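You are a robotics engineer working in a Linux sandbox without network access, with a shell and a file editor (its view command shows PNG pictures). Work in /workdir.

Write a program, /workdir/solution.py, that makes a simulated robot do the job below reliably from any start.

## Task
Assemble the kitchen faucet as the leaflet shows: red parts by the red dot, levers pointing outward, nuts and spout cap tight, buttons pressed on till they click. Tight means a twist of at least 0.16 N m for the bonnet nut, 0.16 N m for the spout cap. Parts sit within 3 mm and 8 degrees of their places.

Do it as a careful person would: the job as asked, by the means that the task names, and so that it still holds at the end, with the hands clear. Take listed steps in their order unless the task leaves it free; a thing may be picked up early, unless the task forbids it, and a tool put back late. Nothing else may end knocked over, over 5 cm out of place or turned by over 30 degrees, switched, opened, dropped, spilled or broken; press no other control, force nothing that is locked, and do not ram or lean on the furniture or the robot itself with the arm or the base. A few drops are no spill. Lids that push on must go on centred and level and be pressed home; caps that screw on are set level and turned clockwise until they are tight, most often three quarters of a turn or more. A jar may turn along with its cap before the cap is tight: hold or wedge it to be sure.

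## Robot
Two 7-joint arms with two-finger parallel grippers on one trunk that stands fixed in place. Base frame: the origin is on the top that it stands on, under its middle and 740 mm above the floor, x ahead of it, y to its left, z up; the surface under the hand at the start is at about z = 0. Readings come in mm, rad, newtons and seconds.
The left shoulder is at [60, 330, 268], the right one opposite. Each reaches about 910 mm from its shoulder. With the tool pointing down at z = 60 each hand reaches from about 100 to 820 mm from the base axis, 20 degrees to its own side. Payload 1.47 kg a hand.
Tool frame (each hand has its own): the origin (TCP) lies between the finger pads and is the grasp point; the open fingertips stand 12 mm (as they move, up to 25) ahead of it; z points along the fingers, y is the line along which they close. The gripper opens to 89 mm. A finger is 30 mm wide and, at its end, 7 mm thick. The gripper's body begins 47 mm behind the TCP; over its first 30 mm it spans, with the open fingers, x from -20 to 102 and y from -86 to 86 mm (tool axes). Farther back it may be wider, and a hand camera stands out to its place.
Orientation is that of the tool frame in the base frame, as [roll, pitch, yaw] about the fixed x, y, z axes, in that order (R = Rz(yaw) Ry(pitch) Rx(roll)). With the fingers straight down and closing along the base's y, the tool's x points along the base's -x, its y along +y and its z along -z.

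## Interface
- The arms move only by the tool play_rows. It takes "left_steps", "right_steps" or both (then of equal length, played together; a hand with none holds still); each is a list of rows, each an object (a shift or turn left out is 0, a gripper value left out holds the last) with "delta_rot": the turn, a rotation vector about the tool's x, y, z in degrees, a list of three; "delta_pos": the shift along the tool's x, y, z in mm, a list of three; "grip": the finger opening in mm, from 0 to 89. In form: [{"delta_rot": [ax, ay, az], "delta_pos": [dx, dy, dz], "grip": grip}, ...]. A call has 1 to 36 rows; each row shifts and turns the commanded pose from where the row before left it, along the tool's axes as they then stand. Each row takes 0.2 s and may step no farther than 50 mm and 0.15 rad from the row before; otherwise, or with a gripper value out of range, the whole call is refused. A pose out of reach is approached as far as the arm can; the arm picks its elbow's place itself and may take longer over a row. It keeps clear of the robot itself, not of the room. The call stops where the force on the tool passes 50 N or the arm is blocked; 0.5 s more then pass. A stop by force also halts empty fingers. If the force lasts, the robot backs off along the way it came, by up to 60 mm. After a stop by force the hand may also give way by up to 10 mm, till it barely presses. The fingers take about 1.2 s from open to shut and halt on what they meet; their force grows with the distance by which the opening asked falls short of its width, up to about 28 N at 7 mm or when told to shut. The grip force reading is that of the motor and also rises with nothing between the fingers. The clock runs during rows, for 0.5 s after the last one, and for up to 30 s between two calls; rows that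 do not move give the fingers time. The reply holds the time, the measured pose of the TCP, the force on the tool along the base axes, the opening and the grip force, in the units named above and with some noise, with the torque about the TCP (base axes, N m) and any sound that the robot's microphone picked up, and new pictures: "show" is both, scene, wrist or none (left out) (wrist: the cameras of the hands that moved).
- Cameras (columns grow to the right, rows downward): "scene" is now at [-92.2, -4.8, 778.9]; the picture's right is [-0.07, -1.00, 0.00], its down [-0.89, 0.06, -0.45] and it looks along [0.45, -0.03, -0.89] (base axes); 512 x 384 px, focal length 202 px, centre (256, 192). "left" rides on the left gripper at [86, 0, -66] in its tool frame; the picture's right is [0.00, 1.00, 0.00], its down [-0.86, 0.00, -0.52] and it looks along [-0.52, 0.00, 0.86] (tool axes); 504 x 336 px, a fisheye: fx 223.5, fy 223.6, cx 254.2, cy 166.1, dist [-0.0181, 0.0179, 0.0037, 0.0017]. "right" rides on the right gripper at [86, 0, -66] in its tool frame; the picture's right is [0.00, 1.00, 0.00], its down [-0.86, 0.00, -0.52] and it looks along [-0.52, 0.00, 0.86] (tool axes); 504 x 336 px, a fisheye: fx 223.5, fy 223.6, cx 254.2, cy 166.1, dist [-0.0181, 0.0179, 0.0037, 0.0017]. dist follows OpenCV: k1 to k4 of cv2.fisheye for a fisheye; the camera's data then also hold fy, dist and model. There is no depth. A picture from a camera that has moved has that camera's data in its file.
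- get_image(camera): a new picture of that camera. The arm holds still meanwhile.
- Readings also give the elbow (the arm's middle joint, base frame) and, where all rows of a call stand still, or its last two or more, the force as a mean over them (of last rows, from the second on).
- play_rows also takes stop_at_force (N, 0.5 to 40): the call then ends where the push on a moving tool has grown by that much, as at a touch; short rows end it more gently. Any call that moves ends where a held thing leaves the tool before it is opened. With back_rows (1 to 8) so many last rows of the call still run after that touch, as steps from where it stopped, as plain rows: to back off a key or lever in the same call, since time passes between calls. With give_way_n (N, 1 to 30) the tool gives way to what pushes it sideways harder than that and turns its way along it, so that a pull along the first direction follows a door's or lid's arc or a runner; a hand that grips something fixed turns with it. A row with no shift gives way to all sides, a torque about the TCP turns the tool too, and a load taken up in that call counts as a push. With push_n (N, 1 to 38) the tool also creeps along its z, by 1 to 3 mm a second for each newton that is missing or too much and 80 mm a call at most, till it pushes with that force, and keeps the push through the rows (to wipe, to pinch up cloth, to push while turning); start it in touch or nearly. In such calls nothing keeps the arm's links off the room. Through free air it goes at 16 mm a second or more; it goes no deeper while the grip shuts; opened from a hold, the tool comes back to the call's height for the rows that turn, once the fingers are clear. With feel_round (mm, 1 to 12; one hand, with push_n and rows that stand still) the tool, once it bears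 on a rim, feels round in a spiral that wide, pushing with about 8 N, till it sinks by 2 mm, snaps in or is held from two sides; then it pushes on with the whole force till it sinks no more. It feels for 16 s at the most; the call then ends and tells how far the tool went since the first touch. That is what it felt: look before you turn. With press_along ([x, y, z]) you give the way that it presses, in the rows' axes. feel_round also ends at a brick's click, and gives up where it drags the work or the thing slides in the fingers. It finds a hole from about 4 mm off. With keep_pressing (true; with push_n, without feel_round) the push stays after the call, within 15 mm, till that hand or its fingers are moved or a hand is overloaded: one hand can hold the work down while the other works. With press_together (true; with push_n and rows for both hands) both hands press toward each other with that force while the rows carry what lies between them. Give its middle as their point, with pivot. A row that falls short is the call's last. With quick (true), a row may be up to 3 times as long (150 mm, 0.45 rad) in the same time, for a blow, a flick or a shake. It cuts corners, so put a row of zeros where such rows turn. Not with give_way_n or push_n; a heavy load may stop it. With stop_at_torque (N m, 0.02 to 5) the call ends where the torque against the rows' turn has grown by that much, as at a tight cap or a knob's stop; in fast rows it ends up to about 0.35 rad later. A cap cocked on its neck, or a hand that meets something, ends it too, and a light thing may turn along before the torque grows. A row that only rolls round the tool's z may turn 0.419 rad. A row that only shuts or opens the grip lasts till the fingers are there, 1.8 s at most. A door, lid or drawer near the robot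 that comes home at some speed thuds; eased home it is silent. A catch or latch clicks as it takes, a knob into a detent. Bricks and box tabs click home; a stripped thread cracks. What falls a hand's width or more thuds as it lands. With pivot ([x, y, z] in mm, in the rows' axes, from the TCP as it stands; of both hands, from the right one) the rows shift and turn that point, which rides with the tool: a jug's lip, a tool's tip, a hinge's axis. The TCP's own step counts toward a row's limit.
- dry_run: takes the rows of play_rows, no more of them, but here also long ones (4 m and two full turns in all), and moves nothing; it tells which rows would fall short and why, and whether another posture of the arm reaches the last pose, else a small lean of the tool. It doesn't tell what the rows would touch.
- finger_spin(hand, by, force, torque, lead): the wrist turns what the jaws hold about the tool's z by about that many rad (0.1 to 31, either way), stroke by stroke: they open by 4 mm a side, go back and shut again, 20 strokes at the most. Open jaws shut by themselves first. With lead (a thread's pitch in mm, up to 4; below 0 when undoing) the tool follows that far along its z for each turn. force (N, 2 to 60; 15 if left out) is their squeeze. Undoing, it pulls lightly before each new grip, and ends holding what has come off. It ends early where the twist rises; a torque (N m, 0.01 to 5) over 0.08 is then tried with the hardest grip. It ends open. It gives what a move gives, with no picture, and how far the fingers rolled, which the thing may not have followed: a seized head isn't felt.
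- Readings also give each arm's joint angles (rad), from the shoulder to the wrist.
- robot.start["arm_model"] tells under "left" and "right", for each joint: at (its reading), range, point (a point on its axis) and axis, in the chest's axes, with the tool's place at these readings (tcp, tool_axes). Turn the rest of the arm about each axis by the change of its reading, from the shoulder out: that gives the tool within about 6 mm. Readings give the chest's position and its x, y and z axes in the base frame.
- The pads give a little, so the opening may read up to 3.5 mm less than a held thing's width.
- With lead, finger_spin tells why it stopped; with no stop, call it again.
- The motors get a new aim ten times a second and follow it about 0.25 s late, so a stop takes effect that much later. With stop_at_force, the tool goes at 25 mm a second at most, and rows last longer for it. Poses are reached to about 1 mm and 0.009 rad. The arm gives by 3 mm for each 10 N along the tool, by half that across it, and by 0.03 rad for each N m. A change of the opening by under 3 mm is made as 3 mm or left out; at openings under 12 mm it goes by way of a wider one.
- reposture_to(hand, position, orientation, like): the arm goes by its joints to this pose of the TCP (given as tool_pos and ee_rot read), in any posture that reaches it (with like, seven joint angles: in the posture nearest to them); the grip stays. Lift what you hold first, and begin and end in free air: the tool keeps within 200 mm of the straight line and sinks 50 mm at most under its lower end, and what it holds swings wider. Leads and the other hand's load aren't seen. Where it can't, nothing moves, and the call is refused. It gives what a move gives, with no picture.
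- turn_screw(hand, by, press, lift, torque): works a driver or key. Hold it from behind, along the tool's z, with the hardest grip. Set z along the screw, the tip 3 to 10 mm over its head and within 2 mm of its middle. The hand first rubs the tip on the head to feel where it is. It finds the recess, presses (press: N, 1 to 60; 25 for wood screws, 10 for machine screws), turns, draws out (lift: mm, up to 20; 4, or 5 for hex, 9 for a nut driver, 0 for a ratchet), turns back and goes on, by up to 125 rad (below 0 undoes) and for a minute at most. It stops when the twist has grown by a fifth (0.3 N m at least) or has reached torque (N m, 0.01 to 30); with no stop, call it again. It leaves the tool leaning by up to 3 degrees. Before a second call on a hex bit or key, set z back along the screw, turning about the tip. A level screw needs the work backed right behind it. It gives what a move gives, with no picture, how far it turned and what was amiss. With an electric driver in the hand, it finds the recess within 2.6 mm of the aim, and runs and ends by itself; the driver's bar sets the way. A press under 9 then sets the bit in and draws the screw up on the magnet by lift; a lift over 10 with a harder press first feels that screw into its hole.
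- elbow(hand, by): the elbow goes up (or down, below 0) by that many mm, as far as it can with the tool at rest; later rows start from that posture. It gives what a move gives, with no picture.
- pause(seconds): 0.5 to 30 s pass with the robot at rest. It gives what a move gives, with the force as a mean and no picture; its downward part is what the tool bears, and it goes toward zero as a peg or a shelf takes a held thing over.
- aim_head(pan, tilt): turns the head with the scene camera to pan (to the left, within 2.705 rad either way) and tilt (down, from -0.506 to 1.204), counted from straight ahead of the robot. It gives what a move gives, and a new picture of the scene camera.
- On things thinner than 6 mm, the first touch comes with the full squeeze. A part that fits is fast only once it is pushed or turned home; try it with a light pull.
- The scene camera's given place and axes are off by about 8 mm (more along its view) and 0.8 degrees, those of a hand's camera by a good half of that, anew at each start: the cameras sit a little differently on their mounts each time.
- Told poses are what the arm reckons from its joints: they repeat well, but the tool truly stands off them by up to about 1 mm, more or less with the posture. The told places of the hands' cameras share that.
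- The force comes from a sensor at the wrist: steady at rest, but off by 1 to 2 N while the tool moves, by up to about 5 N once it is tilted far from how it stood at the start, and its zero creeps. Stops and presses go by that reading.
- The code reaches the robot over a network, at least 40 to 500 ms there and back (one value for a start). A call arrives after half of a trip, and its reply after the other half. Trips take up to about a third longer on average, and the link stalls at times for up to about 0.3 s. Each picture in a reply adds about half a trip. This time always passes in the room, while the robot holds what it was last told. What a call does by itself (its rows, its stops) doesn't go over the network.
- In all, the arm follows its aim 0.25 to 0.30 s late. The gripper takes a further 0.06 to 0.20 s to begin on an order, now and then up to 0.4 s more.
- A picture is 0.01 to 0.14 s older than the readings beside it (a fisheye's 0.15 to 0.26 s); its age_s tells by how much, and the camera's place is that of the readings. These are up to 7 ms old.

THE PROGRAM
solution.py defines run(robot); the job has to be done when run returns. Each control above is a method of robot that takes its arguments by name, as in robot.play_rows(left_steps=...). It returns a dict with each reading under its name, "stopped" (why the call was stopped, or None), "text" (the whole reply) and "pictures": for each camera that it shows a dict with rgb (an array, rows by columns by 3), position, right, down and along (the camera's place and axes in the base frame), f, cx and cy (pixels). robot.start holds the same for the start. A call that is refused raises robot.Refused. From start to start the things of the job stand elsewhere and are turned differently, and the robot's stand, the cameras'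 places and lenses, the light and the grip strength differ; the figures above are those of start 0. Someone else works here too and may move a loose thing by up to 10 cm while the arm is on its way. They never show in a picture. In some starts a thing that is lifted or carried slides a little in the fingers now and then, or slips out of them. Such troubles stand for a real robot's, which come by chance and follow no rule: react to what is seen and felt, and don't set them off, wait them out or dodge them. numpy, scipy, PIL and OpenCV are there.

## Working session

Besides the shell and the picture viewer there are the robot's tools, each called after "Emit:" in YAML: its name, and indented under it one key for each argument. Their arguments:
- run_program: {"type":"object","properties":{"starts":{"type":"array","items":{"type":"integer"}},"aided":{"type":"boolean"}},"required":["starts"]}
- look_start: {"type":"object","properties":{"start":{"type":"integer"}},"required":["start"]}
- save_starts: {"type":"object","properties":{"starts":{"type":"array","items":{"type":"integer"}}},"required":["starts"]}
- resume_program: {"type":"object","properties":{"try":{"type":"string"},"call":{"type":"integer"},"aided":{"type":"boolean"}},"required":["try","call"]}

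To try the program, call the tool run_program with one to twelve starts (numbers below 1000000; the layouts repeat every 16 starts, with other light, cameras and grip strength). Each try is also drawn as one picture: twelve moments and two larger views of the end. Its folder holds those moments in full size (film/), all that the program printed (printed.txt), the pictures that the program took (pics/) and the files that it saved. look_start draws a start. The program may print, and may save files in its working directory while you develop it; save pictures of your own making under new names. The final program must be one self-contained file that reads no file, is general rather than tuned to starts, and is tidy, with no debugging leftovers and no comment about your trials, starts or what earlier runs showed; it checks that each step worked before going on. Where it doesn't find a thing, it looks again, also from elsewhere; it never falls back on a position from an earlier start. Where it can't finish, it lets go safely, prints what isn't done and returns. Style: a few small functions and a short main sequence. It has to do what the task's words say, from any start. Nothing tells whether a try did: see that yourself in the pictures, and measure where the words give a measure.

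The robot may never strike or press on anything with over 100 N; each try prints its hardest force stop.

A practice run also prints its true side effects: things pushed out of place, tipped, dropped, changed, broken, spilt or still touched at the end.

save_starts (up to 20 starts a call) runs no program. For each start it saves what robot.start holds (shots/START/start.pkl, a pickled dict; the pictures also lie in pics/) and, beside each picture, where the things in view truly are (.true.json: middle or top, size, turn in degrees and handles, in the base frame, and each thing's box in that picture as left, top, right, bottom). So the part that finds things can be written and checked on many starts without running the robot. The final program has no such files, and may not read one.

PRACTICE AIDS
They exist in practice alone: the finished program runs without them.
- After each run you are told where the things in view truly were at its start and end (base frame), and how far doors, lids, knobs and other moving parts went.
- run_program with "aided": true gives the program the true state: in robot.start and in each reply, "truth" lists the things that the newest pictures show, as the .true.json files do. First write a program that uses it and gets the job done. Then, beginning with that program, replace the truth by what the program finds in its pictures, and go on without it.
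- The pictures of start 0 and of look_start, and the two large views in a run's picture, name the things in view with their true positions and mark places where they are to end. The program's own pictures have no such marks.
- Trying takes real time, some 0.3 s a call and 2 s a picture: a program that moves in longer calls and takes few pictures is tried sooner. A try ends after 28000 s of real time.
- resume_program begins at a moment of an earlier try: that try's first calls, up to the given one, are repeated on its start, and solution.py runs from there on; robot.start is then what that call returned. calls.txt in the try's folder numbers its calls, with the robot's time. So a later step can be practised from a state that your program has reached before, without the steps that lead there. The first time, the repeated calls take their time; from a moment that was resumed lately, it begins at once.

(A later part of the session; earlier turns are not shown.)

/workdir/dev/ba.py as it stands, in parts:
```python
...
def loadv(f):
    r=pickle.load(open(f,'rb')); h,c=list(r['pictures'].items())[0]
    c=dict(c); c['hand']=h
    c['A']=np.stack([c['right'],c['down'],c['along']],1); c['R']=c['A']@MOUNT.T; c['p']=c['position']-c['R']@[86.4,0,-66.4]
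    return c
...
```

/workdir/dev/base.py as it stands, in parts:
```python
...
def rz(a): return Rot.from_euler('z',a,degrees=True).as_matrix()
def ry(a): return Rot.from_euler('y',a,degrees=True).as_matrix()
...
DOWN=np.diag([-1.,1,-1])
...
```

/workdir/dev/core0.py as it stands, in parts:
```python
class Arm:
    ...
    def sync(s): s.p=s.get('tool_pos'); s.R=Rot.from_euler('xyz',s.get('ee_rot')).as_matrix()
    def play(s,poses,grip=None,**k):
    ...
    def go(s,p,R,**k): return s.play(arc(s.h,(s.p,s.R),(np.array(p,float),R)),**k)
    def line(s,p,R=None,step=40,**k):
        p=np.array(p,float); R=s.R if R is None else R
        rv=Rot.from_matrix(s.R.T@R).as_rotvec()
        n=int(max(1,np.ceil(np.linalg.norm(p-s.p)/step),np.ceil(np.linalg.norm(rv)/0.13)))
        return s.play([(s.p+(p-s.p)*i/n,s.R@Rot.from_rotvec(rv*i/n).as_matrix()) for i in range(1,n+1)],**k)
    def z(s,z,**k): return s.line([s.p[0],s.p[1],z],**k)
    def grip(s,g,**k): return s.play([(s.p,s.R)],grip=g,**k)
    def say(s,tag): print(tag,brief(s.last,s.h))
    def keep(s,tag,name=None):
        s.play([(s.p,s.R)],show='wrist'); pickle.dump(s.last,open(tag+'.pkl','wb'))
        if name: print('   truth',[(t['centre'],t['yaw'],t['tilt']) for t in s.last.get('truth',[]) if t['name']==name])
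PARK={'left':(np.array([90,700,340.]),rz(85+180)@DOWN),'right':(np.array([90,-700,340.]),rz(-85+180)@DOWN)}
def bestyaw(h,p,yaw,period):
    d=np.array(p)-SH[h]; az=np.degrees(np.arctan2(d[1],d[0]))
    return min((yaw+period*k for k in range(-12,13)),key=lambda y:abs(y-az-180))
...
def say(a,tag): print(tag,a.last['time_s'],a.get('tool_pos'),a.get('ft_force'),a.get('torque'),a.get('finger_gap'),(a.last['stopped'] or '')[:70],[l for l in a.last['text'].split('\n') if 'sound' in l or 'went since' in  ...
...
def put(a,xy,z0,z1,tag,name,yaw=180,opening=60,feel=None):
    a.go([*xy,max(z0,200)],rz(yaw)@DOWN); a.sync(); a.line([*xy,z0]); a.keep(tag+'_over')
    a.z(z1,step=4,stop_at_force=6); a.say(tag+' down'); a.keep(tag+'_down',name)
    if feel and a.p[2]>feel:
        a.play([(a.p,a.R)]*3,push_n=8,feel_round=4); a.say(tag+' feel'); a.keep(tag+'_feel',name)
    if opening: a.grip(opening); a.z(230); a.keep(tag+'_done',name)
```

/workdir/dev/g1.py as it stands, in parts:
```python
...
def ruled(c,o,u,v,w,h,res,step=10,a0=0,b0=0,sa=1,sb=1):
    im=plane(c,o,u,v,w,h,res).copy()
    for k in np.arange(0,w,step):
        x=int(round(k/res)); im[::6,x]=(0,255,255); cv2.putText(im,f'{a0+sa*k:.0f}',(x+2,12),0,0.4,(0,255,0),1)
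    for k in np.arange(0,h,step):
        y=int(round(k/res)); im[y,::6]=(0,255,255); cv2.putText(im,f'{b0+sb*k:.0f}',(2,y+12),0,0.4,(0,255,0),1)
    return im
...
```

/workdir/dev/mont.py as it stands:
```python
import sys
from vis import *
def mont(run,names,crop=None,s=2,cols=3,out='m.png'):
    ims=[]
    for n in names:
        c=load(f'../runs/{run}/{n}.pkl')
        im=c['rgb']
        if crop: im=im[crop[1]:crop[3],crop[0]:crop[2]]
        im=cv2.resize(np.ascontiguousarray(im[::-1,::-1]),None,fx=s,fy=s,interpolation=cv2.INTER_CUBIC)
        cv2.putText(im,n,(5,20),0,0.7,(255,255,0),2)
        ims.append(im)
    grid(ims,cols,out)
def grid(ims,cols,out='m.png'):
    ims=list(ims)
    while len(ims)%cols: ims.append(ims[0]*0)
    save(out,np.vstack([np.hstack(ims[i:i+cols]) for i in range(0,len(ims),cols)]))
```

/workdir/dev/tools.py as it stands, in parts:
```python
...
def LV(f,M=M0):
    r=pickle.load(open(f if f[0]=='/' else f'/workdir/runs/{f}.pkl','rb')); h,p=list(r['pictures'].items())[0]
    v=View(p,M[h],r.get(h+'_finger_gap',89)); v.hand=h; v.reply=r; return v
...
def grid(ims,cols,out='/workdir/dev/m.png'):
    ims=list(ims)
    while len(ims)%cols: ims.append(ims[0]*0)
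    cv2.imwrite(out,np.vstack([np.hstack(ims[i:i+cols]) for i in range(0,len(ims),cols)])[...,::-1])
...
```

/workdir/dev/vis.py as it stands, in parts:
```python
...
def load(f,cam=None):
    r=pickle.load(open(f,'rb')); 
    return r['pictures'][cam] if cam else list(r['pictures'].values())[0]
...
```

View /workdir/dev/m.png

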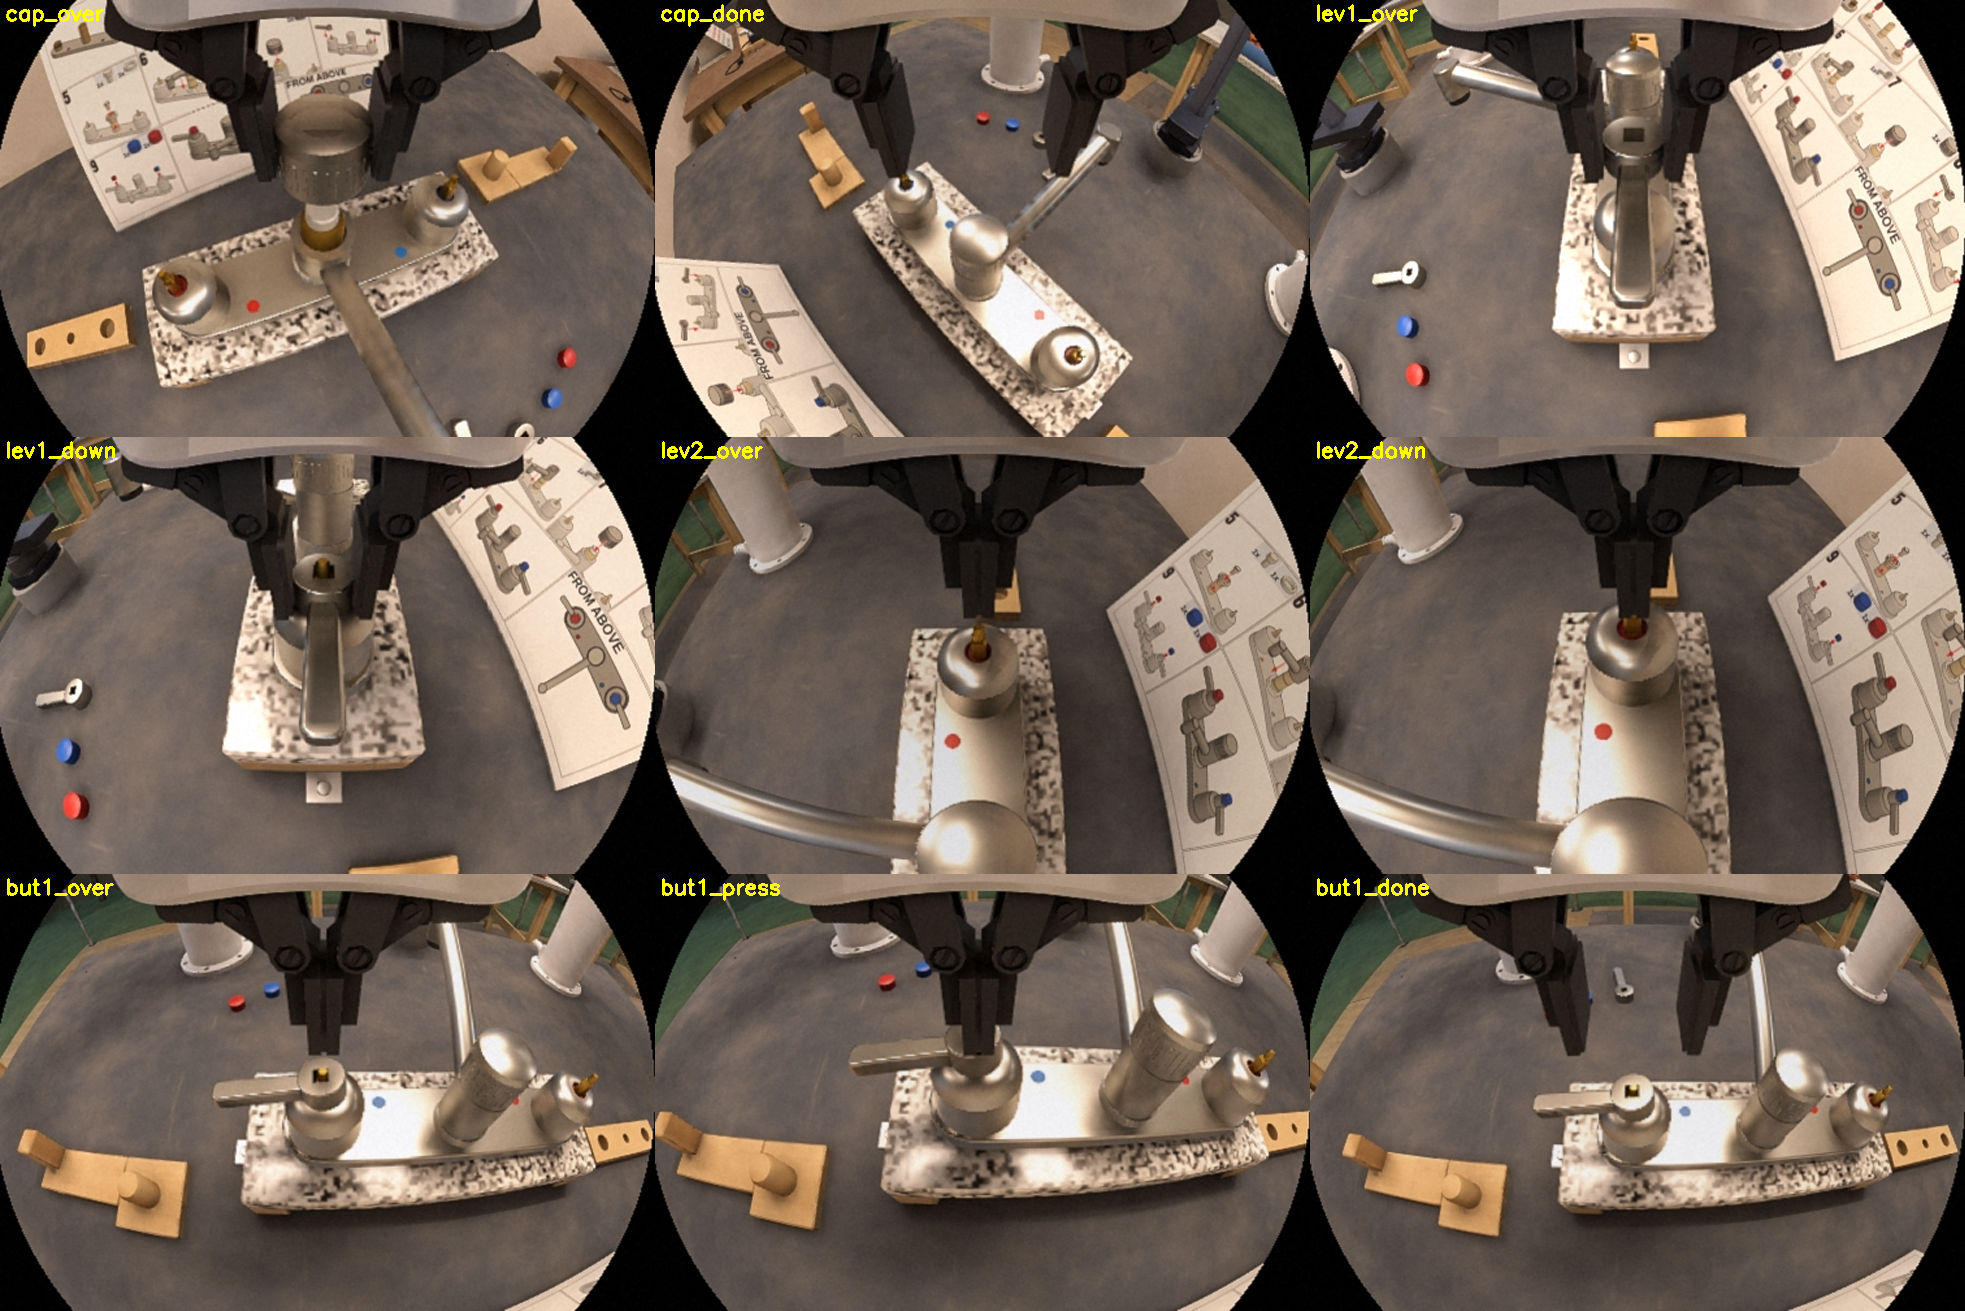

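```bash
cd /workdir/dev; tail -1 ../runs/016_start0/calls.txt; cat > e6.py <<'EOF'
def run(robot):
    L=Arm(robot,'left'); R=Arm(robot,'right')
    R.z(260); R.go([171,-164,200],rz(190.8)@DOWN); print(robot.dry_run(right_steps=[{'delta_pos':[0,0,173]}])['text'])
    R.go(*PARK['right'])
    R=L
    def pk(xy,z,yaw,op,tag):
        R.z(260); R.go([*xy,260],rz(yaw)@DOWN,grip=op); R.sync(); R.line([*xy,z+40],rz(yaw)@DOWN); R.keep(tag+'_open'); R.z(z,step=10,stop_at_force=8); R.grip(0); R.say(tag+' shut'); R.z(260); R.keep(tag+'_held')
    pk((178.4,-218.6),27,bestyaw('left',(178,-218,0),0,10),40,'but1')
    put(R,COLD+[0,-.4],175,135,'but1','cold button',yaw=130,opening=0)
    R.z(R.p[2]-14,step=2,stop_at_force=35); R.say('but1 press'); print(R.last['text'].split('\n')[-3:]); R.keep('but1_press','cold button')
    R.grip(40); R.z(200); R.keep('but1_done','cold button'); R.keep('but1_done','lever handle')
    pk((171.2,-164),27,bestyaw('left',(171,-164,0),-169.2,360),45,'lev2')
    put(R,HOT+[1,1],170,120,'lev2','lever handle',yaw=90,opening=45,feel=132)
    pk((202.3,-262),27,bestyaw('left',(202,-262,0),0,10),40,'but2')
    put(R,HOT+[1.5,0],175,135,'but2','hot button',yaw=150,opening=0)
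    R.play([(R.p,R.R)]*3,push_n=10,feel_round=3); R.say('but2 feel'); R.keep('but2_feel','hot button')
    R.grip(40); R.z(175); R.keep('but2_set','hot button'); R.grip(0); R.z(135,step=3,stop_at_force=30); R.say('but2 press'); print(R.last['text'].split('\n')[-3:])
    R.z(220); R.keep('but2_done','hot button');R.keep('but2_done','lever handle')
EOF
cat base.py core0.py e6.py > ../solution.py
```

```text
323 767.5 s play_rows
```

Emit:
resume_program:
  try: "016_start0"
  call: 323
  aided: true

```text
start 0: the program ran to its end; ended at 882 s after 63 calls; force stops 0; side effects: none; picture: runs/017_start0/film.png
truly, at the start (base frame, mm): hot cartridge middle [476.0, 135.0, 30.0], turned 133.0 degrees; bell cover middle [268.0, 302.0, 20.0], turned 67.0 degrees; lever handle middle [186.0, -110.0, 8.0], turned -4.0 degrees; cold cartridge middle [489.0, -53.0, 30.0], turned -104.0 degrees; bell cover middle [506.0, 253.0, 20.0], turned 169.0 degrees; lever handle middle [145.0, -169.0, 8.0], turned -169.0 degrees; spray diverter middle [419.0, 362.0, 14.0], turned -9.0 degrees; bearing ring middle [342.0, 343.0, 5.0], turned 91.0 degrees; swivel spout middle [375.0, -396.0, 29.0], turned 144.0 degrees; bonnet nut middle [173.0, 4.0, 8.0], turned -149.0 degrees; hot button middle [202.0, -262.0, 6.0], turned 75.0 degrees; bonnet nut middle [299.0, 65.0, 8.0], turned 24.0 degrees; cold button middle [178.0, -219.0, 6.0], turned -17.0 degrees; spout cap middle [339.0, -264.0, 16.0], turned 27.0 degrees; leaflet middle [654.0, -36.0, 133.0], turned -83.0 degrees
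truly, at the end (base frame, mm): bell cover middle [400.0, 52.0, 82.0], turned 130.0 degrees; lever handle middle [400.0, -178.0, 109.0], turned -90.0 degrees; bell cover middle [400.0, -151.0, 82.0], turned -132.0 degrees; lever handle middle [401.0, 79.0, 109.0], turned 90.0 degrees; bearing ring middle [401.0, -50.0, 67.0], turned 149.0 degrees; swivel spout middle [330.0, -48.0, 114.0], turned -92.0 degrees; hot button middle [400.0, 52.0, 125.0], turned 126.0 degrees; cold button middle [400.0, -152.0, 125.0], turned 14.0 degrees; spout cap middle [400.0, -50.0, 128.0], turned -108.0 degrees; leaflet middle [660.0, -30.0, 133.0], turned -85.0 degrees
every row is in reach
but1 shut 794.1 [ 178.4 -218.7   26.2] [-0.3  0.3  0.7] [-0.06 -0.06 -0.01] 20.8  []
but1 down 803.9 [ 400.6 -152.1  145.6] [-0.5  0.8  2. ] [-0.08 -0.06 -0.01] 20.8 stopped in row 10 (left hand): the force on the tool changed by as muc []
   truth [([400.0, -152.0, 126.0], 12.0, 0)]
but1 press 807.0 [ 400.7 -151.9  143.1] [-6.6  7.4 20.8] [ 0.08  0.08 -0.04] 20.8  ['heard: snap']
['chest axes: [[1.0, 0.0, 0.0003], [0.0, 1.0, -0.0001], [-0.0003, 0.0001, 1.0]]', 'head pan, tilt: [-0.07, 1.1]', 'heard: snap']
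   truth [([400.0, -152.0, 125.0], 14.0, 1)]
   truth [([400.0, -152.0, 125.0], 14.0, 0)]
   truth [([400.0, -178.0, 109.0], -90.0, 1), ([145.0, -169.0, 8.0], -169.0, 0)]
lev2 shut 823.1 [ 169.3 -163.1   27.2] [-0.5  0.4  0.8] [-0.11 -0.09 -0.02] 25.9  []
lev2 down 835.0 [400.8  53.7 129.3] [-0.8  1.4  1.9] [-0.08 -0.05 -0.01] 25.9 stopped in row 13 (left hand): the force on the tool changed by as muc []
   truth [([400.0, -178.0, 109.0], -90.0, 1), ([401.0, 78.0, 110.0], 90.0, 0)]
   truth [([400.0, -178.0, 109.0], -90.0, 1), ([401.0, 79.0, 108.0], 90.0, 7)]
but2 shut 851.7 [ 202.9 -262.9   27.3] [-0.2  0.5  1.1] [-0.09 -0.04 -0.01] 20.8  []
but2 down 862.0 [401.   51.9 146.5] [-0.2  0.6  1.9] [-0.08  0.   -0.02] 20.8 stopped in row 9 (left hand): the force on the tool changed by as much []
   truth [([401.0, 52.0, 126.0], 125.0, 0)]
but2 feel 870.1 [400.   52.6 146.4] [-0.3  0.4  2.2] [-0.03 -0.01 -0.01] 20.8 stopped in row 3 (left hand): it sank and bears again, or is held from ['the left tool went since the first touch: [-1.3, 0.9, 0.0]']
   truth [([400.0, 52.0, 126.0], 126.0, 0)]
   truth [([400.0, 52.0, 126.0], 126.0, 0)]
but2 press 878.9 [400.5  51.9 155.6] [-0.3  0.3  0.8] [-0.06 -0.03 -0.01] 0.0 stopped in row 12 (left hand): the force on the tool changed by as muc ['heard: snap']
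['head pan, tilt: [-0.07, 1.1]', 'heard: snap', "stopped in row 12 (left hand): the force on the tool changed by as much as was asked; the commanded pose now lies on the row's line, as far along as the tool got"]
   truth [([400.0, 52.0, 125.0], 126.0, 0)]
   truth [([400.0, -178.0, 109.0], -90.0, 1), ([401.0, 79.0, 109.0], 90.0, 2)]
```

```bash
cd /workdir/dev; head -12 ../runs/017_start0/printed.txt;  python -c "
from mont import *
mont('017_start0',['but1_over','but1_down','but1_done','lev2_over','but2_set','but2_done'],s=1.3,cols=3)
"
```

```text
every row is in reach
but1 shut 794.1 [ 178.4 -218.7   26.2] [-0.3  0.3  0.7] [-0.06 -0.06 -0.01] 20.8  []
but1 down 803.9 [ 400.6 -152.1  145.6] [-0.5  0.8  2. ] [-0.08 -0.06 -0.01] 20.8 stopped in row 10 (left hand): the force on the tool changed by as muc []
   truth [([400.0, -152.0, 126.0], 12.0, 0)]
but1 press 807.0 [ 400.7 -151.9  143.1] [-6.6  7.4 20.8] [ 0.08  0.08 -0.04] 20.8  ['heard: snap']
['chest axes: [[1.0, 0.0, 0.0003], [0.0, 1.0, -0.0001], [-0.0003, 0.0001, 1.0]]', 'head pan, tilt: [-0.07, 1.1]', 'heard: snap']
   truth [([400.0, -152.0, 125.0], 14.0, 1)]
   truth [([400.0, -152.0, 125.0], 14.0, 0)]
   truth [([400.0, -178.0, 109.0], -90.0, 1), ([145.0, -169.0, 8.0], -169.0, 0)]
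lev2 shut 823.1 [ 169.3 -163.1   27.2] [-0.5  0.4  0.8] [-0.11 -0.09 -0.02] 25.9  []
lev2 down 835.0 [400.8  53.7 129.3] [-0.8  1.4  1.9] [-0.08 -0.05 -0.01] 25.9 stopped in row 13 (left hand): the force on the tool changed by as muc []
   truth [([400.0, -178.0, 109.0], -90.0, 1), ([401.0, 78.0, 110.0], 90.0, 0)]
```

View /workdir/dev/m.png

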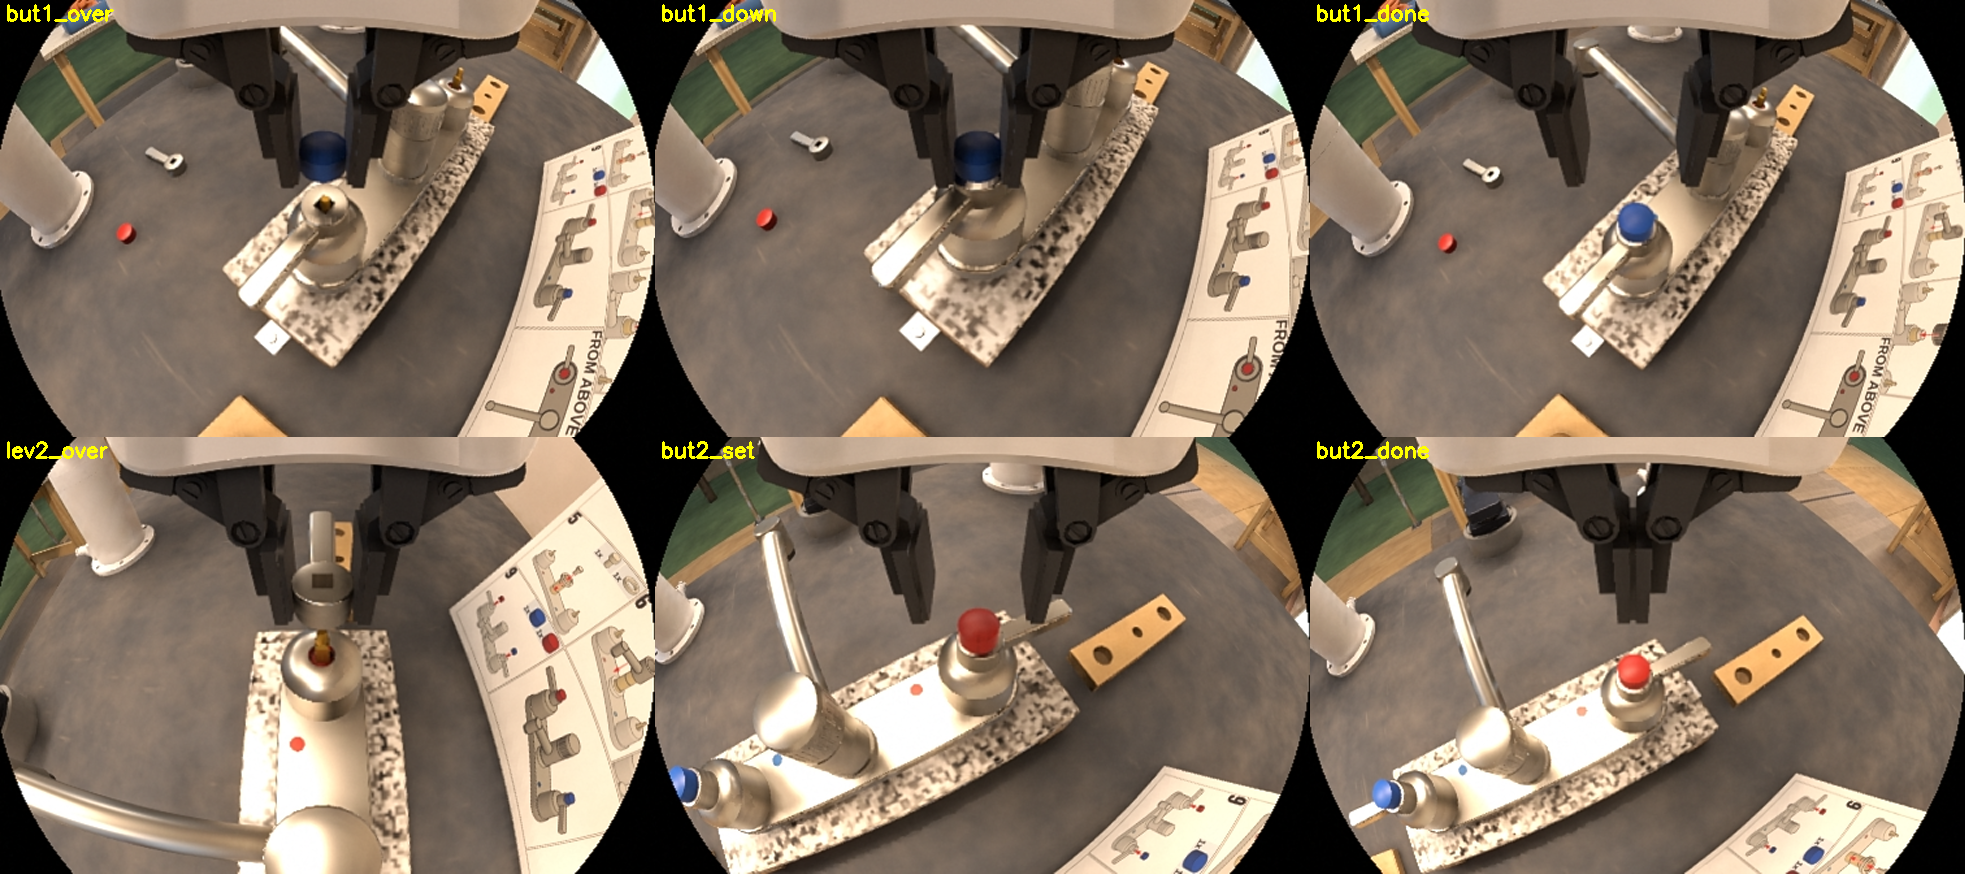

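```bash
cd /workdir/dev
python - <<'EOF'
from tools import *
for f in sorted(glob.glob('/workdir/runs/0[01][3-9]_start0/*.pkl'))[::5]:
    r=pickle.load(open(f,'rb')); 
    if '/00' in f and '009' not in f: continue
    v=LV(f); h=v.hand; R=Rotation.from_euler('xyz',r[h+'_ee_rot']).as_matrix()
    print(f[14:],h,v.tool[:3,3],v.tool[:3,3]-r[h+'_tool_pos'],Rotation.from_matrix(v.tool[:3,:3]@R.T).as_rotvec(degrees=True),round(v.picture['age_s'],2))
EOF
cat > e6.py <<'EOF'
def run(robot):
    L=Arm(robot,'left'); R=Arm(robot,'right')
    R.go([330,-330,360],rz(180)@DOWN); L.go([330,330,400],rz(180)@DOWN)
    Q=rz(90)@ry(-50)@DOWN
    L.go([330,190,400],Q); 
    for k,(yaw,g) in enumerate([(180,89),(90,89),(90,45),(90,18),(270,45),(135,45)]):
        R.go([330,-120,300],rz(yaw)@DOWN,grip=g); R.grip(g); L.keep(f'hand{k}')
EOF
cat base.py core0.py e6.py > ../solution.py
```

```text
009_start0/cc_down.pkl right [ 401.09 -151.14  113.68] [-0.71  0.76 -0.12] [ 0.03  0.04 -0.11] 0.2
009_start0/hc_feel.pkl left [400.29  53.25 113.5 ] [ 0.09  0.75 -0.2 ] [-0.02  0.07 -0.07] 0.19
009_start0/n1_held.pkl left [298.72  65.68 230.51] [-0.08  0.28  0.31] [ 0.1   0.07 -0.06] 0.18
013_start0/b1_over.pkl left [399.89  51.27 174.18] [-0.11  0.77  0.08] [ 0.03  0.07 -0.11] 0.19
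013_start0/butside.pkl right [ 191.33 -236.44   62.44] [-0.57  0.36  0.24] [ 0.01  0.06 -0.03] 0.22
013_start0/div_over.pkl left [399.71 -47.96 185.05] [ 0.01  0.64 -0.05] [ 0.07  0.07 -0.09] 0.17
013_start0/ring_over.pkl left [399.74 -48.55 175.18] [0.14 0.45 0.08] [ 0.05  0.05 -0.08] 0.17
014_start0/cap_done.pkl right [399.91 -51.47 240.18] [-0.39  0.63 -0.02] [ 0.06  0.04 -0.11] 0.23
014_start0/cap_r1.pkl right [399.58 -50.02 144.77] [-0.32  0.38  0.37] [ 0.01  0.05 -0.14] 0.2
014_start0/sp_done.pkl right [396.74 -53.98 224.53] [-0.46  0.52  0.03] [ 0.02  0.04 -0.02] 0.22
014_start0/sp_over.pkl right [399.83 -49.08 190.49] [-0.57  0.62 -0.11] [ 0.01  0.08 -0.08] 0.2
015_start0/sp_open.pkl right [ 339.26 -448.36   78.45] [-0.44  0.44  0.25] [ 0.1   0.04 -0.14] 0.21
016_start0/but1_feel.pkl right [ 401.18 -149.89  147.35] [-0.32  0.41 -0.05] [ 0.04  0.01 -0.03] 0.23
016_start0/cap_done.pkl right [399.47 -49.67 240.26] [-0.33  0.13  0.16] [ 0.01  0.03 -0.04] 0.22
016_start0/cap_r.pkl right [399.58 -49.64 144.23] [-0.62  0.56  0.03] [-0.01  0.07 -0.04] 0.23
016_start0/lev1_over.pkl right [ 400.07 -151.26  170.72] [-0.43  0.24  0.02] [ 0.04  0.08 -0.02] 0.22
016_start0/lev2_open.pkl right [ 170.23 -162.87   67.23] [-0.57  0.53 -0.07] [ 0.05  0.09 -0.05] 0.2
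017_start0/but1_open.pkl left [ 178.2  -217.86   66.43] [0.1  0.64 0.33] [ 0.04  0.07 -0.09] 0.18
017_start0/but2_feel.pkl left [399.9   53.15 146.46] [-0.2   0.75 -0.04] [ 0.1   0.11 -0.06] 0.18
017_start0/lev2_done.pkl left [401.57  53.78 229.87] [-0.03  0.68 -0.03] [ 0.07  0.06 -0.04] 0.18
```

Emit:
run_program:
  starts: [0]
  aided: true

```text
start 0: the program ran to its end; ended at 46 s after 21 calls; force stops 0; side effects: none; picture: runs/018_start0/film.png
truly, at the start (base frame, mm): hot cartridge middle [476.0, 135.0, 30.0], turned 133.0 degrees; bell cover middle [268.0, 302.0, 20.0], turned 67.0 degrees; lever handle middle [186.0, -110.0, 8.0], turned -4.0 degrees; cold cartridge middle [489.0, -53.0, 30.0], turned -104.0 degrees; bell cover middle [506.0, 253.0, 20.0], turned 169.0 degrees; lever handle middle [145.0, -169.0, 8.0], turned -169.0 degrees; spray diverter middle [419.0, 362.0, 14.0], turned -9.0 degrees; bearing ring middle [342.0, 343.0, 5.0], turned 91.0 degrees; swivel spout middle [375.0, -396.0, 29.0], turned 144.0 degrees; bonnet nut middle [173.0, 4.0, 8.0], turned -149.0 degrees; hot button middle [202.0, -262.0, 6.0], turned 75.0 degrees; bonnet nut middle [299.0, 65.0, 8.0], turned 24.0 degrees; cold button middle [178.0, -219.0, 6.0], turned -17.0 degrees; spout cap middle [339.0, -264.0, 16.0], turned 27.0 degrees; leaflet middle [654.0, -36.0, 133.0], turned -83.0 degrees
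truly, at the end (base frame, mm): hot cartridge middle [476.0, 135.0, 30.0], turned 133.0 degrees; bell cover middle [268.0, 302.0, 20.0], turned 67.0 degrees; lever handle middle [186.0, -110.0, 8.0], turned -4.0 degrees; cold cartridge middle [489.0, -53.0, 30.0], turned -104.0 degrees; bell cover middle [506.0, 253.0, 20.0], turned 169.0 degrees; lever handle middle [145.0, -169.0, 8.0], turned -169.0 degrees; spray diverter middle [419.0, 362.0, 14.0], turned -9.0 degrees; bearing ring middle [342.0, 343.0, 5.0], turned 91.0 degrees; swivel spout middle [375.0, -396.0, 29.0], turned 144.0 degrees; bonnet nut middle [173.0, 4.0, 8.0], turned -149.0 degrees; hot button middle [202.0, -262.0, 6.0], turned 75.0 degrees; bonnet nut middle [299.0, 65.0, 8.0], turned 24.0 degrees; cold button middle [178.0, -219.0, 6.0], turned -17.0 degrees; spout cap middle [339.0, -264.0, 16.0], turned 27.0 degrees; leaflet middle [654.0, -36.0, 133.0], turned -83.0 degrees
```

```bash
cd /workdir/dev; python - <<'EOF'
from tools import *
from g1 import ruled
from ba import loadv
ims=[]
for k in range(6):
    c=loadv(f'../runs/018_start0/hand{k}.pkl')
    ims.append(ruled(c,[330+150,-120,300+260],[-1,0,0],[0,0,-1],300,300,0.5,20,150,260,-1,-1))
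grid(ims,3)
EOF
```

```text
(no output)
```

View /workdir/dev/m.png

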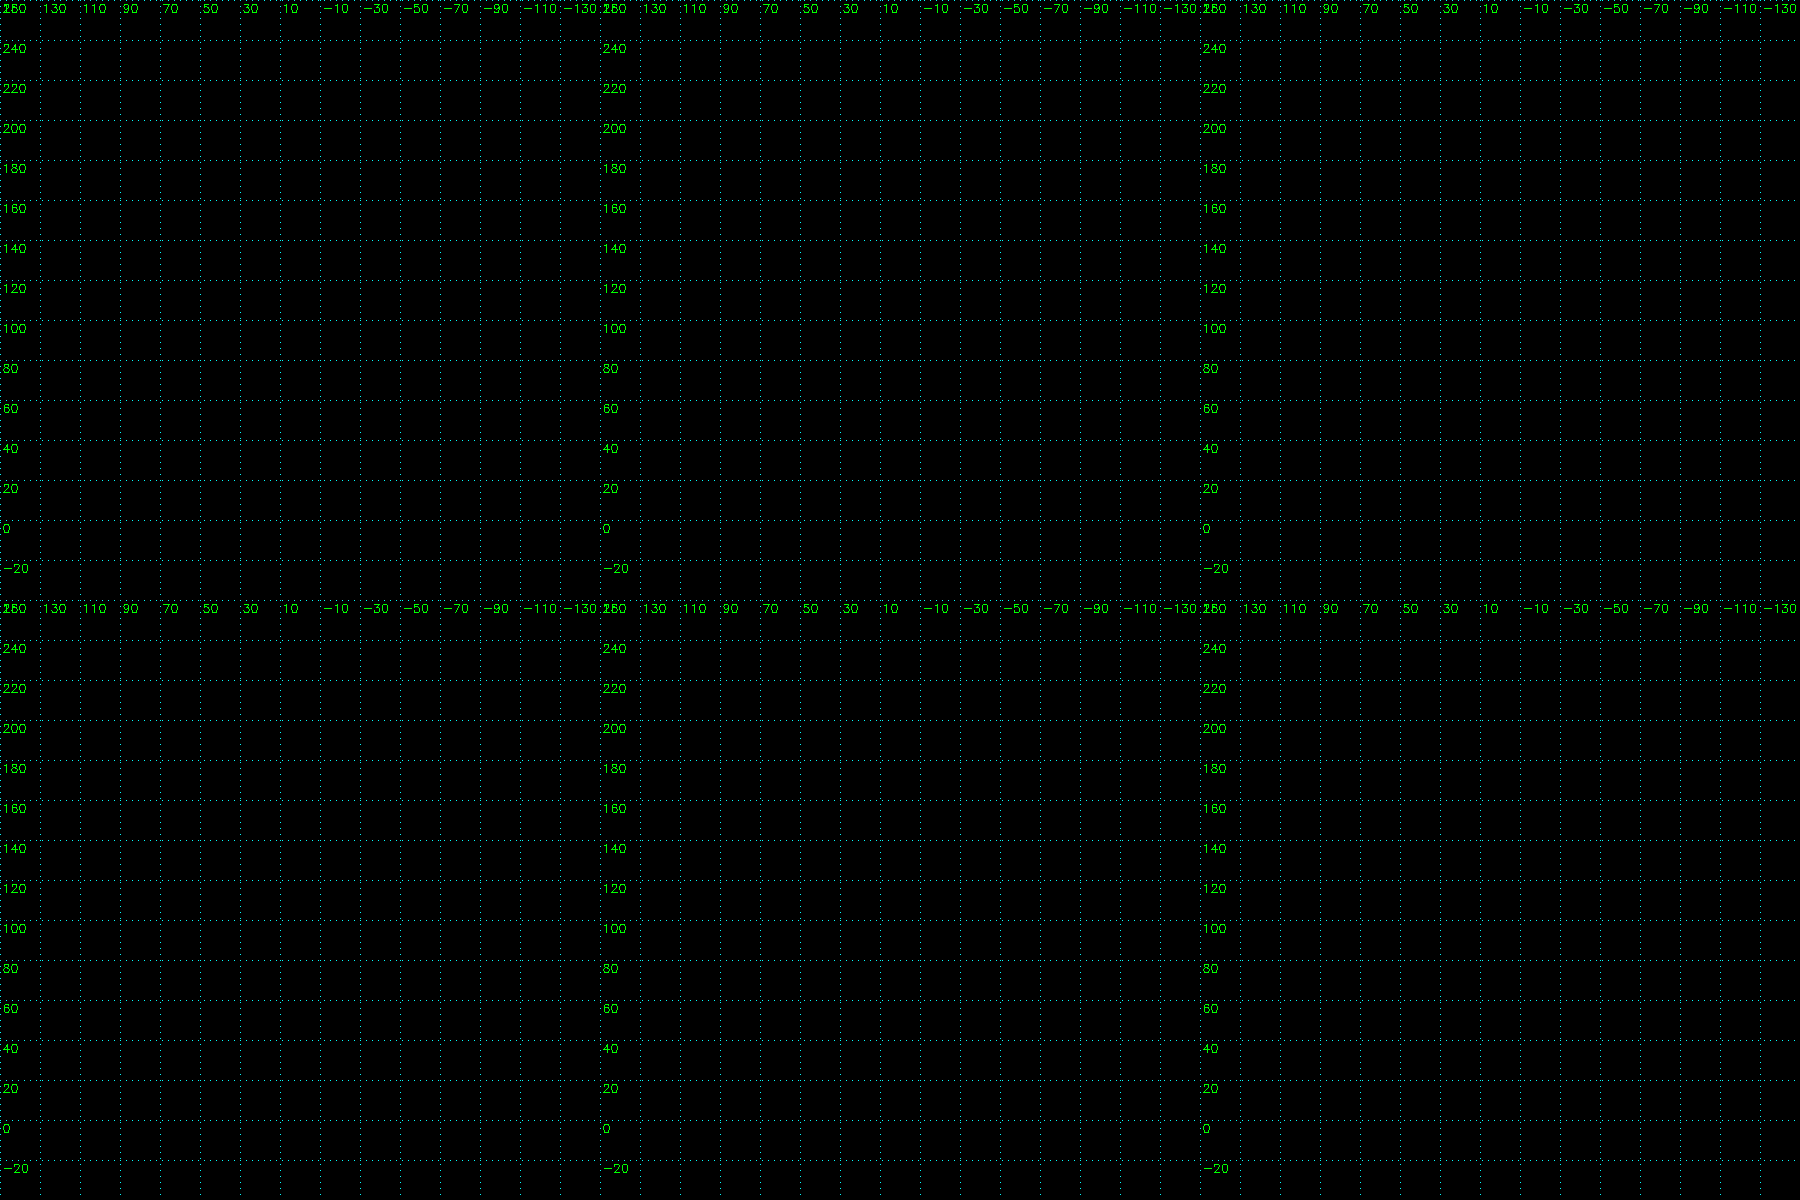

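```bash
cd /workdir/dev; sed -i 's/Q=rz(90)@ry(-50)/Q=rz(270)@ry(-50)/; s/L.go(\[330,190,400\],Q)/L.go([330,190,310],Q)/' e6.py; cat base.py core0.py e6.py > ../solution.py
```

```text
(no output)
```

Emit:
run_program:
  starts: [0]
  aided: true

```text
start 0: the program ran to its end; ended at 46 s after 21 calls; force stops 0; side effects: none; picture: runs/019_start0/film.png
truly, at the start (base frame, mm): hot cartridge middle [476.0, 135.0, 30.0], turned 133.0 degrees; bell cover middle [268.0, 302.0, 20.0], turned 67.0 degrees; lever handle middle [186.0, -110.0, 8.0], turned -4.0 degrees; cold cartridge middle [489.0, -53.0, 30.0], turned -104.0 degrees; bell cover middle [506.0, 253.0, 20.0], turned 169.0 degrees; lever handle middle [145.0, -169.0, 8.0], turned -169.0 degrees; spray diverter middle [419.0, 362.0, 14.0], turned -9.0 degrees; bearing ring middle [342.0, 343.0, 5.0], turned 91.0 degrees; swivel spout middle [375.0, -396.0, 29.0], turned 144.0 degrees; bonnet nut middle [173.0, 4.0, 8.0], turned -149.0 degrees; hot button middle [202.0, -262.0, 6.0], turned 75.0 degrees; bonnet nut middle [299.0, 65.0, 8.0], turned 24.0 degrees; cold button middle [178.0, -219.0, 6.0], turned -17.0 degrees; spout cap middle [339.0, -264.0, 16.0], turned 27.0 degrees; leaflet middle [654.0, -36.0, 133.0], turned -83.0 degrees
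truly, at the end (base frame, mm): hot cartridge middle [476.0, 135.0, 30.0], turned 133.0 degrees; bell cover middle [268.0, 302.0, 20.0], turned 67.0 degrees; lever handle middle [186.0, -110.0, 8.0], turned -4.0 degrees; cold cartridge middle [489.0, -53.0, 30.0], turned -104.0 degrees; bell cover middle [506.0, 253.0, 20.0], turned 169.0 degrees; lever handle middle [145.0, -169.0, 8.0], turned -169.0 degrees; spray diverter middle [419.0, 362.0, 14.0], turned -9.0 degrees; bearing ring middle [342.0, 343.0, 5.0], turned 91.0 degrees; swivel spout middle [375.0, -396.0, 29.0], turned 144.0 degrees; bonnet nut middle [173.0, 4.0, 8.0], turned -149.0 degrees; hot button middle [202.0, -262.0, 6.0], turned 75.0 degrees; bonnet nut middle [299.0, 65.0, 8.0], turned 24.0 degrees; cold button middle [178.0, -219.0, 6.0], turned -17.0 degrees; spout cap middle [339.0, -264.0, 16.0], turned 27.0 degrees; leaflet middle [654.0, -36.0, 133.0], turned -83.0 degrees
```

```bash
cd /workdir/dev; python - <<'EOF'
from tools import *
from g1 import ruled
from ba import loadv
ims=[]
for k in range(6):
    c=loadv(f'../runs/019_start0/hand{k}.pkl')
    ims.append(ruled(c,[330+150,-120,300+260],[-1,0,0],[0,0,-1],300,300,0.5,20,150,260,-1,-1))
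grid(ims,3)
EOF
```

```text
(no output)
```

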